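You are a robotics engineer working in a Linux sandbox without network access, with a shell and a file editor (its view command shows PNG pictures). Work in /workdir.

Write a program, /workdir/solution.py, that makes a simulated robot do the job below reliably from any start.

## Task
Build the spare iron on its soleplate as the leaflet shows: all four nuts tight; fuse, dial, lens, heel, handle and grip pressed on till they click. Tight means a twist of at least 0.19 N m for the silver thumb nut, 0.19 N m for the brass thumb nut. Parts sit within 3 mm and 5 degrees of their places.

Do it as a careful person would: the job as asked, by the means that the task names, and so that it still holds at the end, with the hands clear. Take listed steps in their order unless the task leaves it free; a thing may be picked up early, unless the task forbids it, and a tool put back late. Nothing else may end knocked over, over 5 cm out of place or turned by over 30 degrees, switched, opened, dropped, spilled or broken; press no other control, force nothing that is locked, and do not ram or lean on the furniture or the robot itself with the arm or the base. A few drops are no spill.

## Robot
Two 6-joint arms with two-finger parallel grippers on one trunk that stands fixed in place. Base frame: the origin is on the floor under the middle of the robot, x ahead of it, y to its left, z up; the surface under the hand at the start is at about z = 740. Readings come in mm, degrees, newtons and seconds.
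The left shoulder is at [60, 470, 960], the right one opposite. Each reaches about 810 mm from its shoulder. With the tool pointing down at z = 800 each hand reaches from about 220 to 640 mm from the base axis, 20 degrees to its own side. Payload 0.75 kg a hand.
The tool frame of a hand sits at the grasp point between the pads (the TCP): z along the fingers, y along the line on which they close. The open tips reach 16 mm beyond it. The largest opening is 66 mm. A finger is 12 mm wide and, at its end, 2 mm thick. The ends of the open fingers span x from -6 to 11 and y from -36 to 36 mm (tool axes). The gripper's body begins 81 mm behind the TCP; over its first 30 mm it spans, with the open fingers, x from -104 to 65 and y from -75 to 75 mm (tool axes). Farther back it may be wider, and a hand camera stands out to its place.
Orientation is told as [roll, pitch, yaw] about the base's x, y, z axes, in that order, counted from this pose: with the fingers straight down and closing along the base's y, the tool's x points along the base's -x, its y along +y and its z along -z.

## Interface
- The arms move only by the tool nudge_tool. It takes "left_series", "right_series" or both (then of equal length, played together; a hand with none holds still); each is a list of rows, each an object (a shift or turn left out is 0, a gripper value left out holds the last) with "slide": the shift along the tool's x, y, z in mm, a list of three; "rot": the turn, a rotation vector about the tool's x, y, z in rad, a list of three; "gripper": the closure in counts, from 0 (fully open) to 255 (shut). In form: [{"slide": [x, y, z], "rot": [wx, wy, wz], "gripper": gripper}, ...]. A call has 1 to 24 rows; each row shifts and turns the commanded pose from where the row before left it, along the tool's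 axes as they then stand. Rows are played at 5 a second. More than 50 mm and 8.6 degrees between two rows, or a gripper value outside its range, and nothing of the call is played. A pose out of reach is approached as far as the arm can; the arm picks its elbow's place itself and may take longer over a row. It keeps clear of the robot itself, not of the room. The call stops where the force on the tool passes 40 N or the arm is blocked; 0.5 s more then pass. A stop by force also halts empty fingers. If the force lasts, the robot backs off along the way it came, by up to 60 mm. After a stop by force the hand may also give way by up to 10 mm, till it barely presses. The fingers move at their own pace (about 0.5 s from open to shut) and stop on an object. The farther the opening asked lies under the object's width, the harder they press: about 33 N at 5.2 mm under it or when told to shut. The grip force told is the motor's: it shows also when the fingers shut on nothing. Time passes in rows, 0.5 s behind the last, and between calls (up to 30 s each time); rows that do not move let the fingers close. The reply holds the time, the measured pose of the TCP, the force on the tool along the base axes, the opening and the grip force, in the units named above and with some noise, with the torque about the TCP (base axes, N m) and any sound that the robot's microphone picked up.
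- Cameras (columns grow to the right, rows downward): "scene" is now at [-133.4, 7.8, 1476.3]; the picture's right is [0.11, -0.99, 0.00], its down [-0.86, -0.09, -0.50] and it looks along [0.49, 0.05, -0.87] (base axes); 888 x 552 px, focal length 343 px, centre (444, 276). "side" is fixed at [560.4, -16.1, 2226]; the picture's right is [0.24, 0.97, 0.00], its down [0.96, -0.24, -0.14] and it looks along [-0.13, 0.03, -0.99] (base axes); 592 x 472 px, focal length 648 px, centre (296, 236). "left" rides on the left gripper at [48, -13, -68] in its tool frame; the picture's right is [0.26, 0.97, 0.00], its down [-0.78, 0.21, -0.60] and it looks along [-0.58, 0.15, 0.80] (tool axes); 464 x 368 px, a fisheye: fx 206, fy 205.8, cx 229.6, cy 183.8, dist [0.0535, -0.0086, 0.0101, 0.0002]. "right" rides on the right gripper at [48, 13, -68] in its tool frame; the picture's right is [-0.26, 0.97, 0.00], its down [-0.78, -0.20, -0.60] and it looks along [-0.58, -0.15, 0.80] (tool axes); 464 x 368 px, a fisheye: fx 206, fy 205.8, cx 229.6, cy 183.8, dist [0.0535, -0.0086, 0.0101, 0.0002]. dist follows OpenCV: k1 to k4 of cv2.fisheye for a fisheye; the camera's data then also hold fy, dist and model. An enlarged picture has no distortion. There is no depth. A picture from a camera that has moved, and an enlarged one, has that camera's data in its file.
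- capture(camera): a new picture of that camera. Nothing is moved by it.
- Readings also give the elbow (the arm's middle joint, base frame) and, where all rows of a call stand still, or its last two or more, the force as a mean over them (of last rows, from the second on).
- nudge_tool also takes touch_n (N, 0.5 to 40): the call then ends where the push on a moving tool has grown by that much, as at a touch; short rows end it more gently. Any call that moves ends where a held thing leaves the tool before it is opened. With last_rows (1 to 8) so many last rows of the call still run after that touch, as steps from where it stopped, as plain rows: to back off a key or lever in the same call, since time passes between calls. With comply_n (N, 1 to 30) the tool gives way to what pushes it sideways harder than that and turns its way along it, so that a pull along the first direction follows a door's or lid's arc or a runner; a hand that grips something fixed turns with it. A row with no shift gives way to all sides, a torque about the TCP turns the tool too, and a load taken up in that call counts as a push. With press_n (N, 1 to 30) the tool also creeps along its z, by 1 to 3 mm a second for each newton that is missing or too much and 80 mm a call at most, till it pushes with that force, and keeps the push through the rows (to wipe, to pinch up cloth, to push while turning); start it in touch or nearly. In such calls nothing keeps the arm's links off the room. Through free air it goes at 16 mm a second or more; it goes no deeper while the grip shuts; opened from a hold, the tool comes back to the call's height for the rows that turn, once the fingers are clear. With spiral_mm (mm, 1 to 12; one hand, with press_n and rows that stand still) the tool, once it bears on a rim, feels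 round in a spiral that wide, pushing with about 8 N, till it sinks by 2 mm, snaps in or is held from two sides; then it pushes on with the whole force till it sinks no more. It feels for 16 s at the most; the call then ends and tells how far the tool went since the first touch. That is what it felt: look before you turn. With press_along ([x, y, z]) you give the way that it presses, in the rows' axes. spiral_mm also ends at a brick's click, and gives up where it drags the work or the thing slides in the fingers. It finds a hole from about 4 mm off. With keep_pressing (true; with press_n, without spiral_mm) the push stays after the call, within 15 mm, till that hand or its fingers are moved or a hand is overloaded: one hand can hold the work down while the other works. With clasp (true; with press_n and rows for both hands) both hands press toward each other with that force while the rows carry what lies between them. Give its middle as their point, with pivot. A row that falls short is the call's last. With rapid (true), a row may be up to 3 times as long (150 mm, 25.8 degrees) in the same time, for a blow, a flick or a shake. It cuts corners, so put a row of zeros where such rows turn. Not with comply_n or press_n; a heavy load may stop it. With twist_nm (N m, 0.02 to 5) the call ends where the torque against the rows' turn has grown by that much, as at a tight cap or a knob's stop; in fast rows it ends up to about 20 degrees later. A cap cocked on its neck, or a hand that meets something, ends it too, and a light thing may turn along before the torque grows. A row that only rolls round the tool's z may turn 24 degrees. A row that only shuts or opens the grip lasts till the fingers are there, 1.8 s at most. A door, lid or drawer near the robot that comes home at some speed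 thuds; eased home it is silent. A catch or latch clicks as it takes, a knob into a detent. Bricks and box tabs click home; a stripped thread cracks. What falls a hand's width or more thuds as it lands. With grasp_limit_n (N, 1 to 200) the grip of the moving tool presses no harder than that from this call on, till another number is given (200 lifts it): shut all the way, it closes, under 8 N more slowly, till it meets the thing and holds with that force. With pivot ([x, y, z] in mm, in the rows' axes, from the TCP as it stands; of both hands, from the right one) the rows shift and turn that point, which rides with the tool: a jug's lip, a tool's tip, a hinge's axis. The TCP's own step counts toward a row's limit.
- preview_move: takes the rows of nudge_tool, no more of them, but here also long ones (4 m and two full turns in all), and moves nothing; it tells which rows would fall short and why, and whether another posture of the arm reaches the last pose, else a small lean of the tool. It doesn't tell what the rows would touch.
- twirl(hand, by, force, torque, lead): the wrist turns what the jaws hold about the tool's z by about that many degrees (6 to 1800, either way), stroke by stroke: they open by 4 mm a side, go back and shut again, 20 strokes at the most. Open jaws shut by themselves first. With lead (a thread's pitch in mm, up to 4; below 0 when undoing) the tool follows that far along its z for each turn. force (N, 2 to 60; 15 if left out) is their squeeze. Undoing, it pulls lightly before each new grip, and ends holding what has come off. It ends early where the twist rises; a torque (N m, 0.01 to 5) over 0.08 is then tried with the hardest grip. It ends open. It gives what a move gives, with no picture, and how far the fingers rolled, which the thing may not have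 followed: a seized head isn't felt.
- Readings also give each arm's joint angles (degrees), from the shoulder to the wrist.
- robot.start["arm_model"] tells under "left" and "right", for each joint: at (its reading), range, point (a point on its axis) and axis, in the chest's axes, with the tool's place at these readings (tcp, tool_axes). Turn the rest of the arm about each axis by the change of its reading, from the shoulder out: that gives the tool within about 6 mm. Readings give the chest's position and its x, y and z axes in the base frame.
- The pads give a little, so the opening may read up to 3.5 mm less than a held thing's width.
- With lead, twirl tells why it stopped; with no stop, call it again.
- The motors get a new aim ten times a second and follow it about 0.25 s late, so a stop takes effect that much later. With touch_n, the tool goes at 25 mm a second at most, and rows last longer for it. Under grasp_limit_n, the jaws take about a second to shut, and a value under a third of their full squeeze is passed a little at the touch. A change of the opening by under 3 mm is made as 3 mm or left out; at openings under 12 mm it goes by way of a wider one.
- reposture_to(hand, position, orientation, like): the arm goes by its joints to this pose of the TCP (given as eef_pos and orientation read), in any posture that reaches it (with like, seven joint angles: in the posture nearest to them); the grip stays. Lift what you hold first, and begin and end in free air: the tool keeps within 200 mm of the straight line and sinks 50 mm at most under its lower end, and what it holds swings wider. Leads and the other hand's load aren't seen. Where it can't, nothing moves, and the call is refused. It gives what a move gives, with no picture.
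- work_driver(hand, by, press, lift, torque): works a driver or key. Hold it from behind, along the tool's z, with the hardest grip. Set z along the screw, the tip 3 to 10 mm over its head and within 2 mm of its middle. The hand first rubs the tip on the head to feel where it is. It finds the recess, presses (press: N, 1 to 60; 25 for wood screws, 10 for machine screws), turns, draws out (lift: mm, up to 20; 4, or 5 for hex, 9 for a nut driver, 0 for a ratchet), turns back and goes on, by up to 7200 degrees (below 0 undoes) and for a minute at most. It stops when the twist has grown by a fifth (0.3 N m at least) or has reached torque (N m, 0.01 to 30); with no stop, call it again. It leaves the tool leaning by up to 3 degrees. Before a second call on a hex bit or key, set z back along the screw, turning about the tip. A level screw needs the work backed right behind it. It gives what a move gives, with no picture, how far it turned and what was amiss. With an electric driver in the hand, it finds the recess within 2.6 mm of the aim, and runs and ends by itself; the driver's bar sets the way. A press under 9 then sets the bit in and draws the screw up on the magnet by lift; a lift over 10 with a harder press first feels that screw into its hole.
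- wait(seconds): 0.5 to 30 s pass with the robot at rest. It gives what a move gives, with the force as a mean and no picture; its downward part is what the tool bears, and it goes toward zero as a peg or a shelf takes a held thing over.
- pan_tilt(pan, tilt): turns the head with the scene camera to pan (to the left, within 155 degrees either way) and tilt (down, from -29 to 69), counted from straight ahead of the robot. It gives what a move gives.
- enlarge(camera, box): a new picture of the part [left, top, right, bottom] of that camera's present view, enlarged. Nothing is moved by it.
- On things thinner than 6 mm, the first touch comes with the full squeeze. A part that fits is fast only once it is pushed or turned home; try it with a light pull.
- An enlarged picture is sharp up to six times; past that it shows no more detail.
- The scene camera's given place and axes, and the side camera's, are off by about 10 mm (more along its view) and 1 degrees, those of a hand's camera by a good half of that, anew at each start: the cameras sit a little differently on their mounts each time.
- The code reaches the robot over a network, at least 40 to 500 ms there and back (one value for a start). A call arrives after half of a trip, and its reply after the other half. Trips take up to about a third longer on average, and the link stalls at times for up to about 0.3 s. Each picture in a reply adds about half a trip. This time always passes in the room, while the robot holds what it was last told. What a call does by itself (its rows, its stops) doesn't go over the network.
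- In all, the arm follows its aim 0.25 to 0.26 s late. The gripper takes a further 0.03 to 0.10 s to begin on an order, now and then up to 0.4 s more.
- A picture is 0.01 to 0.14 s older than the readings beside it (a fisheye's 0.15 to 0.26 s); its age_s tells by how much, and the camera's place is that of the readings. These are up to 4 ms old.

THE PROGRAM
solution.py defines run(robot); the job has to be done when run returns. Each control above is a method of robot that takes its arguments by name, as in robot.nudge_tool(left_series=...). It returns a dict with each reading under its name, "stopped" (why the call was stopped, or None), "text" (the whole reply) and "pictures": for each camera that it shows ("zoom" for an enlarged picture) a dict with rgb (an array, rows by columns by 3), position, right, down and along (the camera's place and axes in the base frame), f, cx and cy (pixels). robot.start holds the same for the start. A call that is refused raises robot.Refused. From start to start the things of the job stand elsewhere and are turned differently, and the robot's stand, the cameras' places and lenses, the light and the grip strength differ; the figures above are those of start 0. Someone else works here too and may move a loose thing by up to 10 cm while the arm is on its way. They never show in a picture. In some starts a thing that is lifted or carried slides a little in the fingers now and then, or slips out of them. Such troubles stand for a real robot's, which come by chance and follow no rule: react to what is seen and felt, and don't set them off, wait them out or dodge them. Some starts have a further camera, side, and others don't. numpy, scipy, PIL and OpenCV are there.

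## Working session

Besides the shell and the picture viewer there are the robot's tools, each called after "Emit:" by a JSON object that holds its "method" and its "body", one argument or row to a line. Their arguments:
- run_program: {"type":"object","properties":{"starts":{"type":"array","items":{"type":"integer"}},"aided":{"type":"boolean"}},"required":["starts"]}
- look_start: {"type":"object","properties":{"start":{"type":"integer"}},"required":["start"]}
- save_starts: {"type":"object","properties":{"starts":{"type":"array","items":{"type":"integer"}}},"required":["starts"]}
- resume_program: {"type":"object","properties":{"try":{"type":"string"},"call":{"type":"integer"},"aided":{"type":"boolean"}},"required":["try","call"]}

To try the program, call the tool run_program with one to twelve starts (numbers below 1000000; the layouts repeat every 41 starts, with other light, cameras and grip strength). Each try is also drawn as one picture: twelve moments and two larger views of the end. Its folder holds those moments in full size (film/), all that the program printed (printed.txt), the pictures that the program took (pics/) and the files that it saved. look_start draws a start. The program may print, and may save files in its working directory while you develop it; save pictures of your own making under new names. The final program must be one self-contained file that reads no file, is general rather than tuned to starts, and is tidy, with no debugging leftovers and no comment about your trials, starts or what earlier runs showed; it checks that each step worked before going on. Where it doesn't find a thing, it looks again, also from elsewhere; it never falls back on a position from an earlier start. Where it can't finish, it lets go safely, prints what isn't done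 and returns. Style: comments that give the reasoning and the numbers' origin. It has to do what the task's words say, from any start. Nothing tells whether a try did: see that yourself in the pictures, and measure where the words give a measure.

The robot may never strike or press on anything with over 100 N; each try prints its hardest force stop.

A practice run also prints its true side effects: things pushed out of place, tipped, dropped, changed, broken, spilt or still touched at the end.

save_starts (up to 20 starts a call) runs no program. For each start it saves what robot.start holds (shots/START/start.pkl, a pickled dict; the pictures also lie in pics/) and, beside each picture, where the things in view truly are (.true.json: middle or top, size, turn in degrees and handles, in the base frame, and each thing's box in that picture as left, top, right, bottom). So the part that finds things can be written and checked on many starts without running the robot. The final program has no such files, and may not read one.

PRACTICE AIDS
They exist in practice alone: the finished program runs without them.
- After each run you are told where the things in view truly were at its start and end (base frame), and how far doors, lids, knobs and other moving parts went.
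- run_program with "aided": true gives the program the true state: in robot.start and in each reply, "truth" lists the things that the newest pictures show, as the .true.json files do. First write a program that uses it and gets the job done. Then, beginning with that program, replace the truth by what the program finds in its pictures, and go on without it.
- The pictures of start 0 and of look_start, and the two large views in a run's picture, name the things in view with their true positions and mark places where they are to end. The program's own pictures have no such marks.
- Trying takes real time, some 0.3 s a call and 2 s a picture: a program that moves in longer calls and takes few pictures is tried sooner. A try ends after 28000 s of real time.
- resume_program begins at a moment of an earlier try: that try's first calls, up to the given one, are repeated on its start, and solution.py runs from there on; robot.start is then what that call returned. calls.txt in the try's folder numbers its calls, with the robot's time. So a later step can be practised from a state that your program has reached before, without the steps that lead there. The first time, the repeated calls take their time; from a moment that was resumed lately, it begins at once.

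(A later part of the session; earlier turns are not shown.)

Emit:
{"method": "run_program", "body": {
  "starts": [9,37,5,33,7,0,13,24,3,19,30,35],
  "aided": true
}}

```text
start 9: the program ran to its end; ended at 1366 s after 1057 calls; force stops 5, the hardest at 40 N; side effects: none; picture: runs/027_start9/film.png
truly, at the start (base frame, mm): brown heating element middle [452.0, 349.0, 758.0], turned -90.0 degrees; white insulating plate middle [540.0, 349.0, 758.0], turned -90.0 degrees; black pressure plate middle [646.0, 462.0, 753.0], turned 60.0 degrees; white spacer middle [504.0, 245.0, 756.0], turned -33.0 degrees; white spacer middle [540.0, 162.0, 756.0], turned -122.0 degrees; blue thermostat middle [689.0, 252.0, 765.0], turned 67.0 degrees; white terminal block middle [611.0, 192.0, 758.0], turned -67.0 degrees; teal skirt middle [610.0, -278.0, 760.0], turned -90.0 degrees; cream hood middle [474.0, -275.0, 767.0], turned -90.0 degrees; silver thumb nut middle [322.0, 361.0, 745.0], turned 81.0 degrees; silver thumb nut middle [383.0, 205.0, 753.0], turned 167.0 degrees; red fuse middle [695.0, 311.0, 747.0], turned -159.0 degrees; brass thumb nut middle [358.0, -361.0, 753.0], turned -99.0 degrees; brass thumb nut middle [375.0, -437.0, 753.0], turned -90.0 degrees; heat dial middle [479.0, -471.0, 752.0], turned 162.0 degrees; orange lamp lens middle [478.0, -408.0, 754.0], turned 119.0 degrees
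truly, at the end (base frame, mm): brown heating element middle [452.0, 349.0, 758.0], turned -90.0 degrees; white insulating plate middle [540.0, 349.0, 758.0], turned -90.0 degrees; black pressure plate middle [646.0, 462.0, 753.0], turned 60.0 degrees; white spacer middle [504.0, 245.0, 756.0], turned -33.0 degrees; white spacer middle [540.0, 162.0, 756.0], turned -122.0 degrees; blue thermostat middle [689.0, 252.0, 765.0], turned 67.0 degrees; white terminal block middle [528.0, 72.0, 776.0], turned -90.0 degrees; teal skirt middle [529.0, -10.0, 772.0], turned -90.0 degrees; cream hood middle [528.0, -6.0, 804.0], turned -90.0 degrees; silver thumb nut middle [322.0, 361.0, 745.0], turned 81.0 degrees; silver thumb nut middle [383.0, 205.0, 753.0], turned 167.0 degrees; red fuse middle [528.0, 72.0, 787.0], turned -89.0 degrees; brass thumb nut middle [358.0, -361.0, 753.0], turned -99.0 degrees; brass thumb nut middle [375.0, -437.0, 753.0], turned -90.0 degrees; heat dial middle [479.0, -471.0, 752.0], turned 162.0 degrees; orange lamp lens middle [528.0, -72.0, 820.0], turned -10.0 degrees
termi:39 fuse:401 skirt:138 hood:55 lens:250 handl:182 grip:226 cpu 39 mem 332

start 37: the program ran to its end; ended at 1509 s after 965 calls; force stops 0; side effects: none; picture: runs/027_start37/film.png
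truly, at the start (base frame, mm): brown heating element middle [452.0, 348.0, 758.0], turned -90.0 degrees; white insulating plate middle [539.0, 348.0, 758.0], turned -90.0 degrees; black pressure plate middle [634.0, 386.0, 763.0], turned -167.0 degrees; white spacer middle [489.0, 460.0, 747.0], turned -179.0 degrees; white spacer middle [536.0, 146.0, 756.0], turned 45.0 degrees; blue thermostat middle [602.0, 226.0, 768.0], turned -150.0 degrees; white terminal block middle [635.0, 125.0, 749.0], turned 94.0 degrees; teal skirt middle [610.0, -278.0, 760.0], turned -90.0 degrees; cream hood middle [474.0, -275.0, 767.0], turned -90.0 degrees; silver thumb nut middle [508.0, 248.0, 753.0], turned -118.0 degrees; silver thumb nut middle [397.0, 201.0, 753.0], turned -179.0 degrees; red fuse middle [744.0, 298.0, 747.0], turned 127.0 degrees; brass thumb nut middle [375.0, -380.0, 753.0], turned -90.0 degrees; brass thumb nut middle [351.0, -337.0, 753.0], turned -105.0 degrees; heat dial middle [518.0, -452.0, 754.0], turned -114.0 degrees; orange lamp lens middle [597.0, -490.0, 747.0], turned -159.0 degrees
truly, at the end (base frame, mm): brown heating element middle [452.0, 349.0, 758.0], turned -90.0 degrees; white insulating plate middle [538.0, 348.0, 758.0], turned -89.0 degrees; black pressure plate middle [523.0, 510.0, 747.0], turned 170.0 degrees; white spacer middle [489.0, 460.0, 747.0], turned -179.0 degrees; white spacer middle [536.0, 146.0, 756.0], turned 45.0 degrees; blue thermostat middle [602.0, 226.0, 768.0], turned -150.0 degrees; white terminal block middle [531.0, 69.0, 776.0], turned -90.0 degrees; teal skirt middle [531.0, -12.0, 772.0], turned -91.0 degrees; cream hood middle [531.0, -11.0, 804.0], turned -89.0 degrees; silver thumb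 nut middle [508.0, 248.0, 753.0], turned -118.0 degrees; silver thumb nut middle [397.0, 201.0, 753.0], turned -179.0 degrees; red fuse middle [531.0, 69.0, 787.0], turned -91.0 degrees; brass thumb nut middle [375.0, -380.0, 753.0], turned -90.0 degrees; brass thumb nut middle [351.0, -337.0, 753.0], turned -105.0 degrees; heat dial middle [518.0, -452.0, 754.0], turned -114.0 degrees; orange lamp lens middle [520.0, -47.0, 821.0], turned 148.0 degrees
Stopped Late()
termi:116 fuse:541 skirt:55 hood:60 lens:FAIL653 cpu 123 mem 332

start 5: the program ran to its end; ended at 1524 s after 1052 calls; force stops 0; side effects: none; picture: runs/027_start5/film.png
truly, at the start (base frame, mm): brown heating element middle [402.0, 399.0, 758.0], turned -90.0 degrees; white insulating plate middle [490.0, 399.0, 758.0], turned -90.0 degrees; black pressure plate middle [608.0, 412.0, 761.0], turned -99.0 degrees; white spacer middle [418.0, 278.0, 756.0], turned 176.0 degrees; white spacer middle [271.0, 234.0, 747.0], turned 88.0 degrees; blue thermostat middle [509.0, 263.0, 768.0], turned 2.0 degrees; white terminal block middle [558.0, 209.0, 758.0], turned -64.0 degrees; teal skirt middle [560.0, -228.0, 760.0], turned -90.0 degrees; cream hood middle [424.0, -225.0, 767.0], turned -90.0 degrees; silver thumb nut middle [273.0, 386.0, 745.0], turned 78.0 degrees; silver thumb nut middle [341.0, 249.0, 753.0], turned 52.0 degrees; red fuse middle [665.0, 292.0, 747.0], turned -74.0 degrees; brass thumb nut middle [307.0, -335.0, 753.0], turned -150.0 degrees; brass thumb nut middle [309.0, -419.0, 752.0], turned 119.0 degrees; heat dial middle [455.0, -370.0, 754.0], turned 135.0 degrees; orange lamp lens middle [374.0, -411.0, 754.0], turned -54.0 degrees
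truly, at the end (base frame, mm): brown heating element middle [402.0, 399.0, 758.0], turned -90.0 degrees; white insulating plate middle [490.0, 399.0, 758.0], turned -90.0 degrees; black pressure plate middle [609.0, 412.0, 761.0], turned -99.0 degrees; white spacer middle [418.0, 278.0, 756.0], turned 176.0 degrees; white spacer middle [271.0, 234.0, 747.0], turned 88.0 degrees; blue thermostat middle [509.0, 263.0, 768.0], turned 2.0 degrees; white terminal block middle [481.0, 120.0, 776.0], turned -88.0 degrees; teal skirt middle [482.0, 35.0, 775.0], turned -88.0 degrees; cream hood middle [316.0, 41.0, 759.0], turned -90.0 degrees; silver thumb nut middle [273.0, 386.0, 745.0], turned 78.0 degrees; silver thumb nut middle [341.0, 249.0, 753.0], turned 52.0 degrees; red fuse middle [481.0, 120.0, 787.0], turned -89.0 degrees; brass thumb nut middle [307.0, -335.0, 753.0], turned -150.0 degrees; brass thumb nut middle [309.0, -419.0, 752.0], turned 119.0 degrees; heat dial middle [455.0, -370.0, 754.0], turned 135.0 degrees; orange lamp lens middle [374.0, -411.0, 754.0], turned -54.0 degrees
Stopped Late()
termi:53 fuse:315 skirt:70 hood:FAIL991 cpu 46 mem 332

start 33: the program ran to its end; ended at 1508 s after 1162 calls; force stops 4, the hardest at 40 N; side effects: none; picture: runs/027_start33/film.png
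truly, at the start (base frame, mm): brown heating element middle [452.0, 349.0, 758.0], turned -90.0 degrees; white insulating plate middle [540.0, 349.0, 758.0], turned -90.0 degrees; black pressure plate middle [579.0, 448.0, 755.0], turned -57.0 degrees; white spacer middle [493.0, 459.0, 747.0], turned 170.0 degrees; white spacer middle [367.0, 203.0, 756.0], turned -95.0 degrees; blue thermostat middle [706.0, 276.0, 760.0], turned 170.0 degrees; white terminal block middle [622.0, 180.0, 758.0], turned -90.0 degrees; teal skirt middle [610.0, -278.0, 760.0], turned -90.0 degrees; cream hood middle [474.0, -275.0, 767.0], turned -90.0 degrees; silver thumb nut middle [322.0, 243.0, 745.0], turned -142.0 degrees; silver thumb nut middle [537.0, 181.0, 753.0], turned 169.0 degrees; red fuse middle [691.0, 418.0, 747.0], turned -177.0 degrees; brass thumb nut middle [375.0, -380.0, 753.0], turned -90.0 degrees; brass thumb nut middle [375.0, -437.0, 753.0], turned -90.0 degrees; heat dial middle [520.0, -430.0, 754.0], turned -90.0 degrees; orange lamp lens middle [465.0, -490.0, 746.0], turned 44.0 degrees
truly, at the end (base frame, mm): brown heating element middle [452.0, 348.0, 758.0], turned -90.0 degrees; white insulating plate middle [540.0, 348.0, 758.0], turned -90.0 degrees; black pressure plate middle [579.0, 448.0, 755.0], turned -57.0 degrees; white spacer middle [493.0, 459.0, 747.0], turned 170.0 degrees; white spacer middle [367.0, 203.0, 756.0], turned -95.0 degrees; blue thermostat middle [706.0, 276.0, 760.0], turned 170.0 degrees; white terminal block middle [528.0, 70.0, 776.0], turned -90.0 degrees; teal skirt middle [529.0, -11.0, 772.0], turned -90.0 degrees; cream hood middle [530.0, -8.0, 804.0], turned -89.0 degrees; silver thumb nut middle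 [322.0, 243.0, 745.0], turned -142.0 degrees; silver thumb nut middle [537.0, 181.0, 753.0], turned 170.0 degrees; red fuse middle [528.0, 70.0, 787.0], turned -89.0 degrees; brass thumb nut middle [375.0, -380.0, 753.0], turned -90.0 degrees; brass thumb nut middle [375.0, -437.0, 753.0], turned -90.0 degrees; heat dial middle [520.0, -430.0, 754.0], turned -90.0 degrees; orange lamp lens middle [531.0, -74.0, 820.0], turned 118.0 degrees
Stopped Late()
termi:37 fuse:565 skirt:58 hood:52 lens:551 handl:72 grip:FAIL95 cpu 80 mem 332

start 7: the program ran to its end; ended at 776 s after 629 calls; force stops 0; side effects: none; picture: runs/027_start7/film.png
truly, at the start (base frame, mm): brown heating element middle [389.0, 505.0, 758.0], turned -87.0 degrees; white insulating plate middle [477.0, 511.0, 758.0], turned -87.0 degrees; black pressure plate middle [532.0, 537.0, 761.0], turned 99.0 degrees; white spacer middle [329.0, 396.0, 756.0], turned 101.0 degrees; white spacer middle [311.0, 310.0, 756.0], turned -81.0 degrees; blue thermostat middle [633.0, 513.0, 760.0], turned -177.0 degrees; white terminal block middle [568.0, 347.0, 758.0], turned -87.0 degrees; teal skirt middle [557.0, -125.0, 760.0], turned -90.0 degrees; cream hood middle [421.0, -123.0, 767.0], turned -90.0 degrees; silver thumb nut middle [399.0, 398.0, 753.0], turned 76.0 degrees; silver thumb nut middle [382.0, 336.0, 753.0], turned -87.0 degrees; red fuse middle [560.0, 396.0, 755.0], turned -132.0 degrees; brass thumb nut middle [322.0, -227.0, 753.0], turned -90.0 degrees; brass thumb nut middle [308.0, -284.0, 753.0], turned -14.0 degrees; heat dial middle [464.0, -297.0, 754.0], turned -1.0 degrees; orange lamp lens middle [417.0, -303.0, 754.0], turned -72.0 degrees
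truly, at the end (base frame, mm): brown heating element middle [389.0, 505.0, 758.0], turned -87.0 degrees; white insulating plate middle [477.0, 511.0, 758.0], turned -87.0 degrees; black pressure plate middle [532.0, 537.0, 761.0], turned 99.0 degrees; white spacer middle [329.0, 396.0, 756.0], turned 101.0 degrees; white spacer middle [311.0, 310.0, 756.0], turned -81.0 degrees; blue thermostat middle [633.0, 513.0, 760.0], turned -177.0 degrees; white terminal block middle [568.0, 347.0, 758.0], turned -87.0 degrees; teal skirt middle [480.0, 140.0, 772.0], turned -90.0 degrees; cream hood middle [480.0, 144.0, 804.0], turned -90.0 degrees; silver thumb nut middle [399.0, 398.0, 753.0], turned 76.0 degrees; silver thumb nut middle [382.0, 336.0, 753.0], turned -87.0 degrees; red fuse middle [560.0, 396.0, 755.0], turned -132.0 degrees; brass thumb nut middle [321.0, -227.0, 753.0], turned -90.0 degrees; brass thumb nut middle [308.0, -284.0, 753.0], turned -14.0 degrees; heat dial middle [464.0, -298.0, 754.0], turned -1.0 degrees; orange lamp lens middle [480.0, 78.0, 820.0], turned -162.0 degrees
skirt:79 hood:45 heel:337 lens:246 cpu 97 mem 373

start 0: the program ran to its end; ended at 1079 s after 814 calls; force stops 0; side effects: none; picture: runs/027_start0/film.png
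truly, at the start (base frame, mm): brown heating element middle [402.0, 399.0, 758.0], turned -90.0 degrees; white insulating plate middle [490.0, 399.0, 758.0], turned -90.0 degrees; black pressure plate middle [616.0, 468.0, 758.0], turned -137.0 degrees; white spacer middle [342.0, 298.0, 756.0], turned -132.0 degrees; white spacer middle [432.0, 243.0, 756.0], turned 146.0 degrees; blue thermostat middle [650.0, 353.0, 760.0], turned 104.0 degrees; white terminal block middle [598.0, 235.0, 758.0], turned -96.0 degrees; teal skirt middle [560.0, -228.0, 760.0], turned -90.0 degrees; cream hood middle [424.0, -225.0, 767.0], turned -90.0 degrees; silver thumb nut middle [426.0, 520.0, 745.0], turned -102.0 degrees; silver thumb nut middle [478.0, 209.0, 753.0], turned 37.0 degrees; red fuse middle [687.0, 290.0, 747.0], turned 23.0 degrees; brass thumb nut middle [317.0, -348.0, 753.0], turned 31.0 degrees; brass thumb nut middle [308.0, -255.0, 753.0], turned -27.0 degrees; heat dial middle [470.0, -380.0, 754.0], turned -90.0 degrees; orange lamp lens middle [394.0, -403.0, 754.0], turned -134.0 degrees
truly, at the end (base frame, mm): brown heating element middle [478.0, 39.0, 768.0], turned -90.0 degrees; white insulating plate middle [479.0, 39.0, 772.0], turned -90.0 degrees; black pressure plate middle [479.0, 39.0, 781.0], turned -90.0 degrees; white spacer middle [365.0, 277.0, 756.0], turned -139.0 degrees; white spacer middle [479.0, 89.0, 801.0], turned 96.0 degrees; blue thermostat middle [478.0, 51.0, 802.0], turned 89.0 degrees; white terminal block middle [479.0, 122.0, 776.0], turned 90.0 degrees; teal skirt middle [560.0, -228.0, 760.0], turned -90.0 degrees; cream hood middle [424.0, -225.0, 767.0], turned -90.0 degrees; silver thumb nut middle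 [426.0, 520.0, 745.0], turned -102.0 degrees; silver thumb nut middle [480.0, 90.0, 787.0], turned -1.0 degrees; red fuse middle [479.0, 122.0, 787.0], turned -89.0 degrees; brass thumb nut middle [317.0, -348.0, 753.0], turned 31.0 degrees; brass thumb nut middle [308.0, -255.0, 753.0], turned -27.0 degrees; heat dial middle [470.0, -380.0, 754.0], turned -90.0 degrees; orange lamp lens middle [394.0, -403.0, 754.0], turned -134.0 degrees
eleme:166 insul:48 press:82 silve:200 termi:73 therm:231 space:61 fuse:156 cpu 177 mem 347

start 13: the program ran to its end; ended at 1508 s after 1332 calls; force stops 0; side effects: none; picture: runs/027_start13/film.png
truly, at the start (base frame, mm): brown heating element middle [402.0, 399.0, 758.0], turned -90.0 degrees; white insulating plate middle [490.0, 398.0, 758.0], turned -90.0 degrees; black pressure plate middle [573.0, 518.0, 753.0], turned 116.0 degrees; white spacer middle [427.0, 491.0, 756.0], turned -116.0 degrees; white spacer middle [476.0, 233.0, 756.0], turned -177.0 degrees; blue thermostat middle [554.0, 335.0, 768.0], turned -65.0 degrees; white terminal block middle [545.0, 252.0, 758.0], turned 59.0 degrees; teal skirt middle [560.0, -228.0, 760.0], turned -90.0 degrees; cream hood middle [424.0, -225.0, 767.0], turned -90.0 degrees; silver thumb nut middle [299.0, 286.0, 753.0], turned -168.0 degrees; silver thumb nut middle [403.0, 201.0, 753.0], turned 175.0 degrees; red fuse middle [578.0, 385.0, 755.0], turned -23.0 degrees; brass thumb nut middle [290.0, -338.0, 751.0], turned -179.0 degrees; brass thumb nut middle [299.0, -401.0, 753.0], turned -132.0 degrees; heat dial middle [443.0, -359.0, 754.0], turned 176.0 degrees; orange lamp lens middle [351.0, -296.0, 754.0], turned 28.0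 degrees
truly, at the end (base frame, mm): brown heating element middle [480.0, 37.0, 768.0], turned -90.0 degrees; white insulating plate middle [479.0, 37.0, 772.0], turned -90.0 degrees; black pressure plate middle [480.0, 38.0, 781.0], turned -89.0 degrees; white spacer middle [485.0, 119.0, 788.0], turned -166.0 degrees; white spacer middle [479.0, 89.0, 800.0], turned -174.0 degrees; blue thermostat middle [480.0, 50.0, 802.0], turned -89.0 degrees; white terminal block middle [479.0, 120.0, 776.0], turned 91.0 degrees; teal skirt middle [560.0, -228.0, 760.0], turned -90.0 degrees; cream hood middle [424.0, -225.0, 767.0], turned -90.0 degrees; silver thumb nut middle [299.0, 287.0, 753.0], turned -168.0 degrees; silver thumb nut middle [403.0, 201.0, 753.0], turned 175.0 degrees; red fuse middle [479.0, 120.0, 804.0], turned -89.0 degrees; brass thumb nut middle [290.0, -338.0, 751.0], turned -179.0 degrees; brass thumb nut middle [299.0, -401.0, 753.0], turned -132.0 degrees; heat dial middle [443.0, -359.0, 754.0], turned 176.0 degrees; orange lamp lens middle [351.0, -296.0, 754.0], turned 28.0 degrees
Stopped Late()
eleme:50 insul:96 press:88 termi:69 therm:74 space:85 fuse:FAIL981 cpu 135 mem 332

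start 24: the program ran to its end; ended at 1209 s after 692 calls; force stops 0; side effects: none; picture: runs/027_start24/film.png
truly, at the start (base frame, mm): brown heating element middle [452.0, 349.0, 758.0], turned -90.0 degrees; white insulating plate middle [540.0, 349.0, 758.0], turned -90.0 degrees; black pressure plate middle [603.0, 432.0, 755.0], turned -41.0 degrees; white spacer middle [330.0, 258.0, 747.0], turned 75.0 degrees; white spacer middle [454.0, 176.0, 756.0], turned 104.0 degrees; blue thermostat middle [624.0, 287.0, 768.0], turned -30.0 degrees; white terminal block middle [657.0, 169.0, 758.0], turned 23.0 degrees; teal skirt middle [610.0, -278.0, 760.0], turned -90.0 degrees; cream hood middle [474.0, -275.0, 767.0], turned -90.0 degrees; silver thumb nut middle [349.0, 206.0, 753.0], turned -123.0 degrees; silver thumb nut middle [341.0, 156.0, 752.0], turned -71.0 degrees; red fuse middle [544.0, 211.0, 755.0], turned -144.0 degrees; brass thumb nut middle [375.0, -380.0, 753.0], turned -90.0 degrees; brass thumb nut middle [337.0, -463.0, 750.0], turned 63.0 degrees; heat dial middle [498.0, -425.0, 754.0], turned -23.0 degrees; orange lamp lens middle [600.0, -498.0, 747.0], turned 174.0 degrees
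truly, at the end (base frame, mm): brown heating element middle [529.0, -11.0, 768.0], turned -91.0 degrees; white insulating plate middle [529.0, -11.0, 772.0], turned -91.0 degrees; black pressure plate middle [529.0, -11.0, 781.0], turned -91.0 degrees; white spacer middle [330.0, 258.0, 747.0], turned 75.0 degrees; white spacer middle [454.0, 176.0, 756.0], turned 104.0 degrees; blue thermostat middle [530.0, 1.0, 802.0], turned -91.0 degrees; white terminal block middle [530.0, 72.0, 776.0], turned -90.0 degrees; teal skirt middle [610.0, -278.0, 760.0], turned -90.0 degrees; cream hood middle [474.0, -275.0, 767.0], turned -90.0 degrees; silver thumb nut middle [529.0, 40.0, 787.0], turned -74.0 degrees; silver thumb nut middle [530.0, -40.0, 787.0], turned 164.0 degrees; red fuse middle [544.0, 211.0, 755.0], turned -144.0 degrees; brass thumb nut middle [375.0, -380.0, 753.0], turned -90.0 degrees; brass thumb nut middle [337.0, -463.0, 750.0], turned 63.0 degrees; heat dial middle [498.0, -425.0, 754.0], turned -23.0 degrees; orange lamp lens middle [600.0, -498.0, 747.0], turned 174.0 degrees
eleme:58 insul:53 press:52 silve:356 silve:338 termi:194 therm:83 cpu 86 mem 333

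start 3: the program ran to its end; ended at 996 s after 810 calls; force stops 1, the hardest at 40 N; side effects: none; picture: runs/027_start3/film.png
truly, at the start (base frame, mm): brown heating element middle [394.0, 400.0, 758.0], turned -90.0 degrees; white insulating plate middle [482.0, 400.0, 758.0], turned -90.0 degrees; black pressure plate middle [581.0, 494.0, 756.0], turned 92.0 degrees; white spacer middle [355.0, 296.0, 756.0], turned 122.0 degrees; white spacer middle [326.0, 213.0, 756.0], turned -113.0 degrees; blue thermostat middle [658.0, 329.0, 760.0], turned -77.0 degrees; white terminal block middle [564.0, 231.0, 758.0], turned -90.0 degrees; teal skirt middle [560.0, -228.0, 760.0], turned -90.0 degrees; cream hood middle [424.0, -225.0, 767.0], turned -90.0 degrees; silver thumb nut middle [485.0, 502.0, 751.0], turned -150.0 degrees; silver thumb nut middle [465.0, 239.0, 753.0], turned 55.0 degrees; red fuse middle [571.0, 277.0, 755.0], turned 129.0 degrees; brass thumb nut middle [306.0, -331.0, 753.0], turned -107.0 degrees; brass thumb nut middle [325.0, -387.0, 753.0], turned -90.0 degrees; heat dial middle [487.0, -422.0, 752.0], turned 64.0 degrees; orange lamp lens middle [380.0, -370.0, 754.0], turned -124.0 degrees
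truly, at the end (base frame, mm): brown heating element middle [394.0, 400.0, 758.0], turned -90.0 degrees; white insulating plate middle [482.0, 400.0, 758.0], turned -90.0 degrees; black pressure plate middle [581.0, 494.0, 756.0], turned 92.0 degrees; white spacer middle [355.0, 296.0, 756.0], turned 122.0 degrees; white spacer middle [325.0, 215.0, 756.0], turned -115.0 degrees; blue thermostat middle [658.0, 329.0, 760.0], turned -77.0 degrees; white terminal block middle [564.0, 231.0, 758.0], turned -90.0 degrees; teal skirt middle [480.0, 41.0, 772.0], turned -91.0 degrees; cream hood middle [480.0, 42.0, 804.0], turned -90.0 degrees; silver thumb nut middle [485.0, 502.0, 751.0], turned -150.0 degrees; silver thumb nut middle [465.0, 239.0, 753.0], turned 55.0 degrees; red fuse middle [571.0, 277.0, 755.0], turned 129.0 degrees; brass thumb nut middle [480.0, 90.0, 819.0], turned -155.0 degrees; brass thumb nut middle [325.0, -387.0, 753.0], turned -90.0 degrees; heat dial middle [487.0, -422.0, 752.0], turned 64.0 degrees; orange lamp lens middle [480.0, -24.0, 820.0], turned 102.0 degrees
skirt:80 hood:49 brass:223 heel:106 lens:69 handl:238 grip:168 cpu 86 mem 341

start 19: the program ran to its end; ended at 1524 s after 756 calls; force stops 0; side effects: none; picture: runs/027_start19/film.png
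truly, at the start (base frame, mm): brown heating element middle [402.0, 299.0, 758.0], turned -90.0 degrees; white insulating plate middle [490.0, 299.0, 758.0], turned -90.0 degrees; black pressure plate middle [659.0, 329.0, 751.0], turned -66.0 degrees; white spacer middle [327.0, 199.0, 756.0], turned 89.0 degrees; white spacer middle [437.0, 148.0, 756.0], turned -60.0 degrees; blue thermostat middle [524.0, 410.0, 764.0], turned -94.0 degrees; white terminal block middle [604.0, 111.0, 758.0], turned -42.0 degrees; teal skirt middle [560.0, -328.0, 760.0], turned -90.0 degrees; cream hood middle [424.0, -325.0, 767.0], turned -90.0 degrees; silver thumb nut middle [287.0, 187.0, 750.0], turned -47.0 degrees; silver thumb nut middle [355.0, 112.0, 753.0], turned 151.0 degrees; red fuse middle [555.0, 201.0, 755.0], turned -71.0 degrees; brass thumb nut middle [287.0, -439.0, 750.0], turned -71.0 degrees; brass thumb nut middle [316.0, -519.0, 752.0], turned -135.0 degrees; heat dial middle [495.0, -500.0, 754.0], turned 34.0 degrees; orange lamp lens middle [399.0, -502.0, 754.0], turned 48.0 degrees
truly, at the end (base frame, mm): brown heating element middle [402.0, 299.0, 758.0], turned -90.0 degrees; white insulating plate middle [490.0, 299.0, 758.0], turned -90.0 degrees; black pressure plate middle [659.0, 329.0, 751.0], turned -66.0 degrees; white spacer middle [327.0, 199.0, 756.0], turned 89.0 degrees; white spacer middle [437.0, 148.0, 756.0], turned -60.0 degrees; blue thermostat middle [524.0, 410.0, 764.0], turned -94.0 degrees; white terminal block middle [604.0, 111.0, 758.0], turned -42.0 degrees; teal skirt middle [482.0, -60.0, 772.0], turned -90.0 degrees; cream hood middle [480.0, -58.0, 804.0], turned -90.0 degrees; silver thumb nut middle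 [287.0, 187.0, 750.0], turned -47.0 degrees; silver thumb nut middle [355.0, 112.0, 753.0], turned 151.0 degrees; red fuse middle [555.0, 201.0, 755.0], turned -71.0 degrees; brass thumb nut middle [287.0, -439.0, 750.0], turned -71.0 degrees; brass thumb nut middle [316.0, -519.0, 752.0], turned -135.0 degrees; heat dial middle [495.0, -500.0, 754.0], turned 34.0 degrees; orange lamp lens middle [399.0, -502.0, 754.0], turned 48.0 degrees
Stopped Late()
skirt:161 hood:120 heel:FAIL1152 cpu 684 mem 332

start 30: the program ran to its end; ended at 1093 s after 955 calls; force stops 1, the hardest at 41 N; side effects: none; picture: runs/027_start30/film.png
truly, at the start (base frame, mm): brown heating element middle [395.0, 451.0, 758.0], turned -89.0 degrees; white insulating plate middle [483.0, 453.0, 758.0], turned -89.0 degrees; black pressure plate middle [548.0, 510.0, 760.0], turned 121.0 degrees; white spacer middle [440.0, 343.0, 756.0], turned -89.0 degrees; white spacer middle [341.0, 232.0, 747.0], turned 4.0 degrees; blue thermostat middle [491.0, 320.0, 768.0], turned -84.0 degrees; white terminal block middle [600.0, 235.0, 749.0], turned -81.0 degrees; teal skirt middle [562.0, -173.0, 760.0], turned -91.0 degrees; cream hood middle [426.0, -169.0, 767.0], turned -91.0 degrees; silver thumb nut middle [348.0, 334.0, 753.0], turned -45.0 degrees; silver thumb nut middle [286.0, 255.0, 751.0], turned 37.0 degrees; red fuse middle [634.0, 347.0, 751.0], turned -126.0 degrees; brass thumb nut middle [304.0, -269.0, 753.0], turned 106.0 degrees; brass thumb nut middle [286.0, -353.0, 750.0], turned -19.0 degrees; heat dial middle [470.0, -324.0, 754.0], turned -91.0 degrees; orange lamp lens middle [428.0, -345.0, 754.0], turned -136.0 degrees
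truly, at the end (base frame, mm): brown heating element middle [395.0, 451.0, 758.0], turned -89.0 degrees; white insulating plate middle [483.0, 453.0, 758.0], turned -89.0 degrees; black pressure plate middle [548.0, 510.0, 760.0], turned 121.0 degrees; white spacer middle [440.0, 343.0, 756.0], turned -89.0 degrees; white spacer middle [341.0, 232.0, 747.0], turned 4.0 degrees; blue thermostat middle [491.0, 320.0, 768.0], turned -84.0 degrees; white terminal block middle [600.0, 235.0, 749.0], turned -81.0 degrees; teal skirt middle [478.0, 90.0, 772.0], turned -90.0 degrees; cream hood middle [478.0, 93.0, 804.0], turned -90.0 degrees; silver thumb nut middle [348.0, 334.0, 753.0], turned -45.0 degrees; silver thumb nut middle [286.0, 255.0, 751.0], turned 37.0 degrees; red fuse middle [634.0, 347.0, 751.0], turned -126.0 degrees; brass thumb nut middle [304.0, -269.0, 753.0], turned 106.0 degrees; brass thumb nut middle [286.0, -353.0, 750.0], turned -19.0 degrees; heat dial middle [470.0, -324.0, 754.0], turned -91.0 degrees; orange lamp lens middle [479.0, 28.0, 820.0], turned -149.0 degrees
skirt:443 hood:105 heel:150 lens:82 handl:91 grip:151 cpu 104 mem 336

start 35: the program ran to its end; ended at 972 s after 748 calls; force stops 3, the hardest at 40 N; side effects: none; picture: runs/027_start35/film.png
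truly, at the start (base frame, mm): brown heating element middle [502.0, 449.0, 758.0], turned -90.0 degrees; white insulating plate middle [590.0, 449.0, 758.0], turned -90.0 degrees; black pressure plate middle [666.0, 553.0, 754.0], turned -79.0 degrees; white spacer middle [506.0, 320.0, 756.0], turned 4.0 degrees; white spacer middle [558.0, 261.0, 756.0], turned 154.0 degrees; blue thermostat middle [656.0, 326.0, 768.0], turned 81.0 degrees; white terminal block middle [651.0, 271.0, 758.0], turned 133.0 degrees; teal skirt middle [660.0, -178.0, 760.0], turned -90.0 degrees; cream hood middle [524.0, -175.0, 767.0], turned -90.0 degrees; silver thumb nut middle [397.0, 334.0, 753.0], turned -137.0 degrees; silver thumb nut middle [456.0, 295.0, 753.0], turned 136.0 degrees; red fuse middle [644.0, 415.0, 755.0], turned 158.0 degrees; brass thumb nut middle [425.0, -280.0, 753.0], turned -90.0 degrees; brass thumb nut middle [425.0, -337.0, 753.0], turned -90.0 degrees; heat dial middle [570.0, -330.0, 754.0], turned -90.0 degrees; orange lamp lens middle [474.0, -329.0, 754.0], turned -6.0 degrees
truly, at the end (base frame, mm): brown heating element middle [502.0, 449.0, 758.0], turned -90.0 degrees; white insulating plate middle [590.0, 449.0, 758.0], turned -90.0 degrees; black pressure plate middle [666.0, 553.0, 754.0], turned -79.0 degrees; white spacer middle [506.0, 320.0, 756.0], turned 4.0 degrees; white spacer middle [558.0, 261.0, 756.0], turned 154.0 degrees; blue thermostat middle [656.0, 326.0, 768.0], turned 81.0 degrees; white terminal block middle [651.0, 271.0, 758.0], turned 133.0 degrees; teal skirt middle [579.0, 90.0, 772.0], turned -90.0 degrees; cream hood middle [578.0, 94.0, 804.0], turned -90.0 degrees; silver thumb nut middle [397.0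, 334.0, 753.0], turned -137.0 degrees; silver thumb nut middle [456.0, 295.0, 753.0], turned 136.0 degrees; red fuse middle [644.0, 415.0, 755.0], turned 158.0 degrees; brass thumb nut middle [579.0, 140.0, 820.0], turned -175.0 degrees; brass thumb nut middle [425.0, -337.0, 753.0], turned -90.0 degrees; heat dial middle [570.0, -330.0, 754.0], turned -90.0 degrees; orange lamp lens middle [474.0, -329.0, 754.0], turned -6.0 degrees
skirt:73 hood:74 brass:271 handl:378 grip:110 cpu 83 mem 332
```

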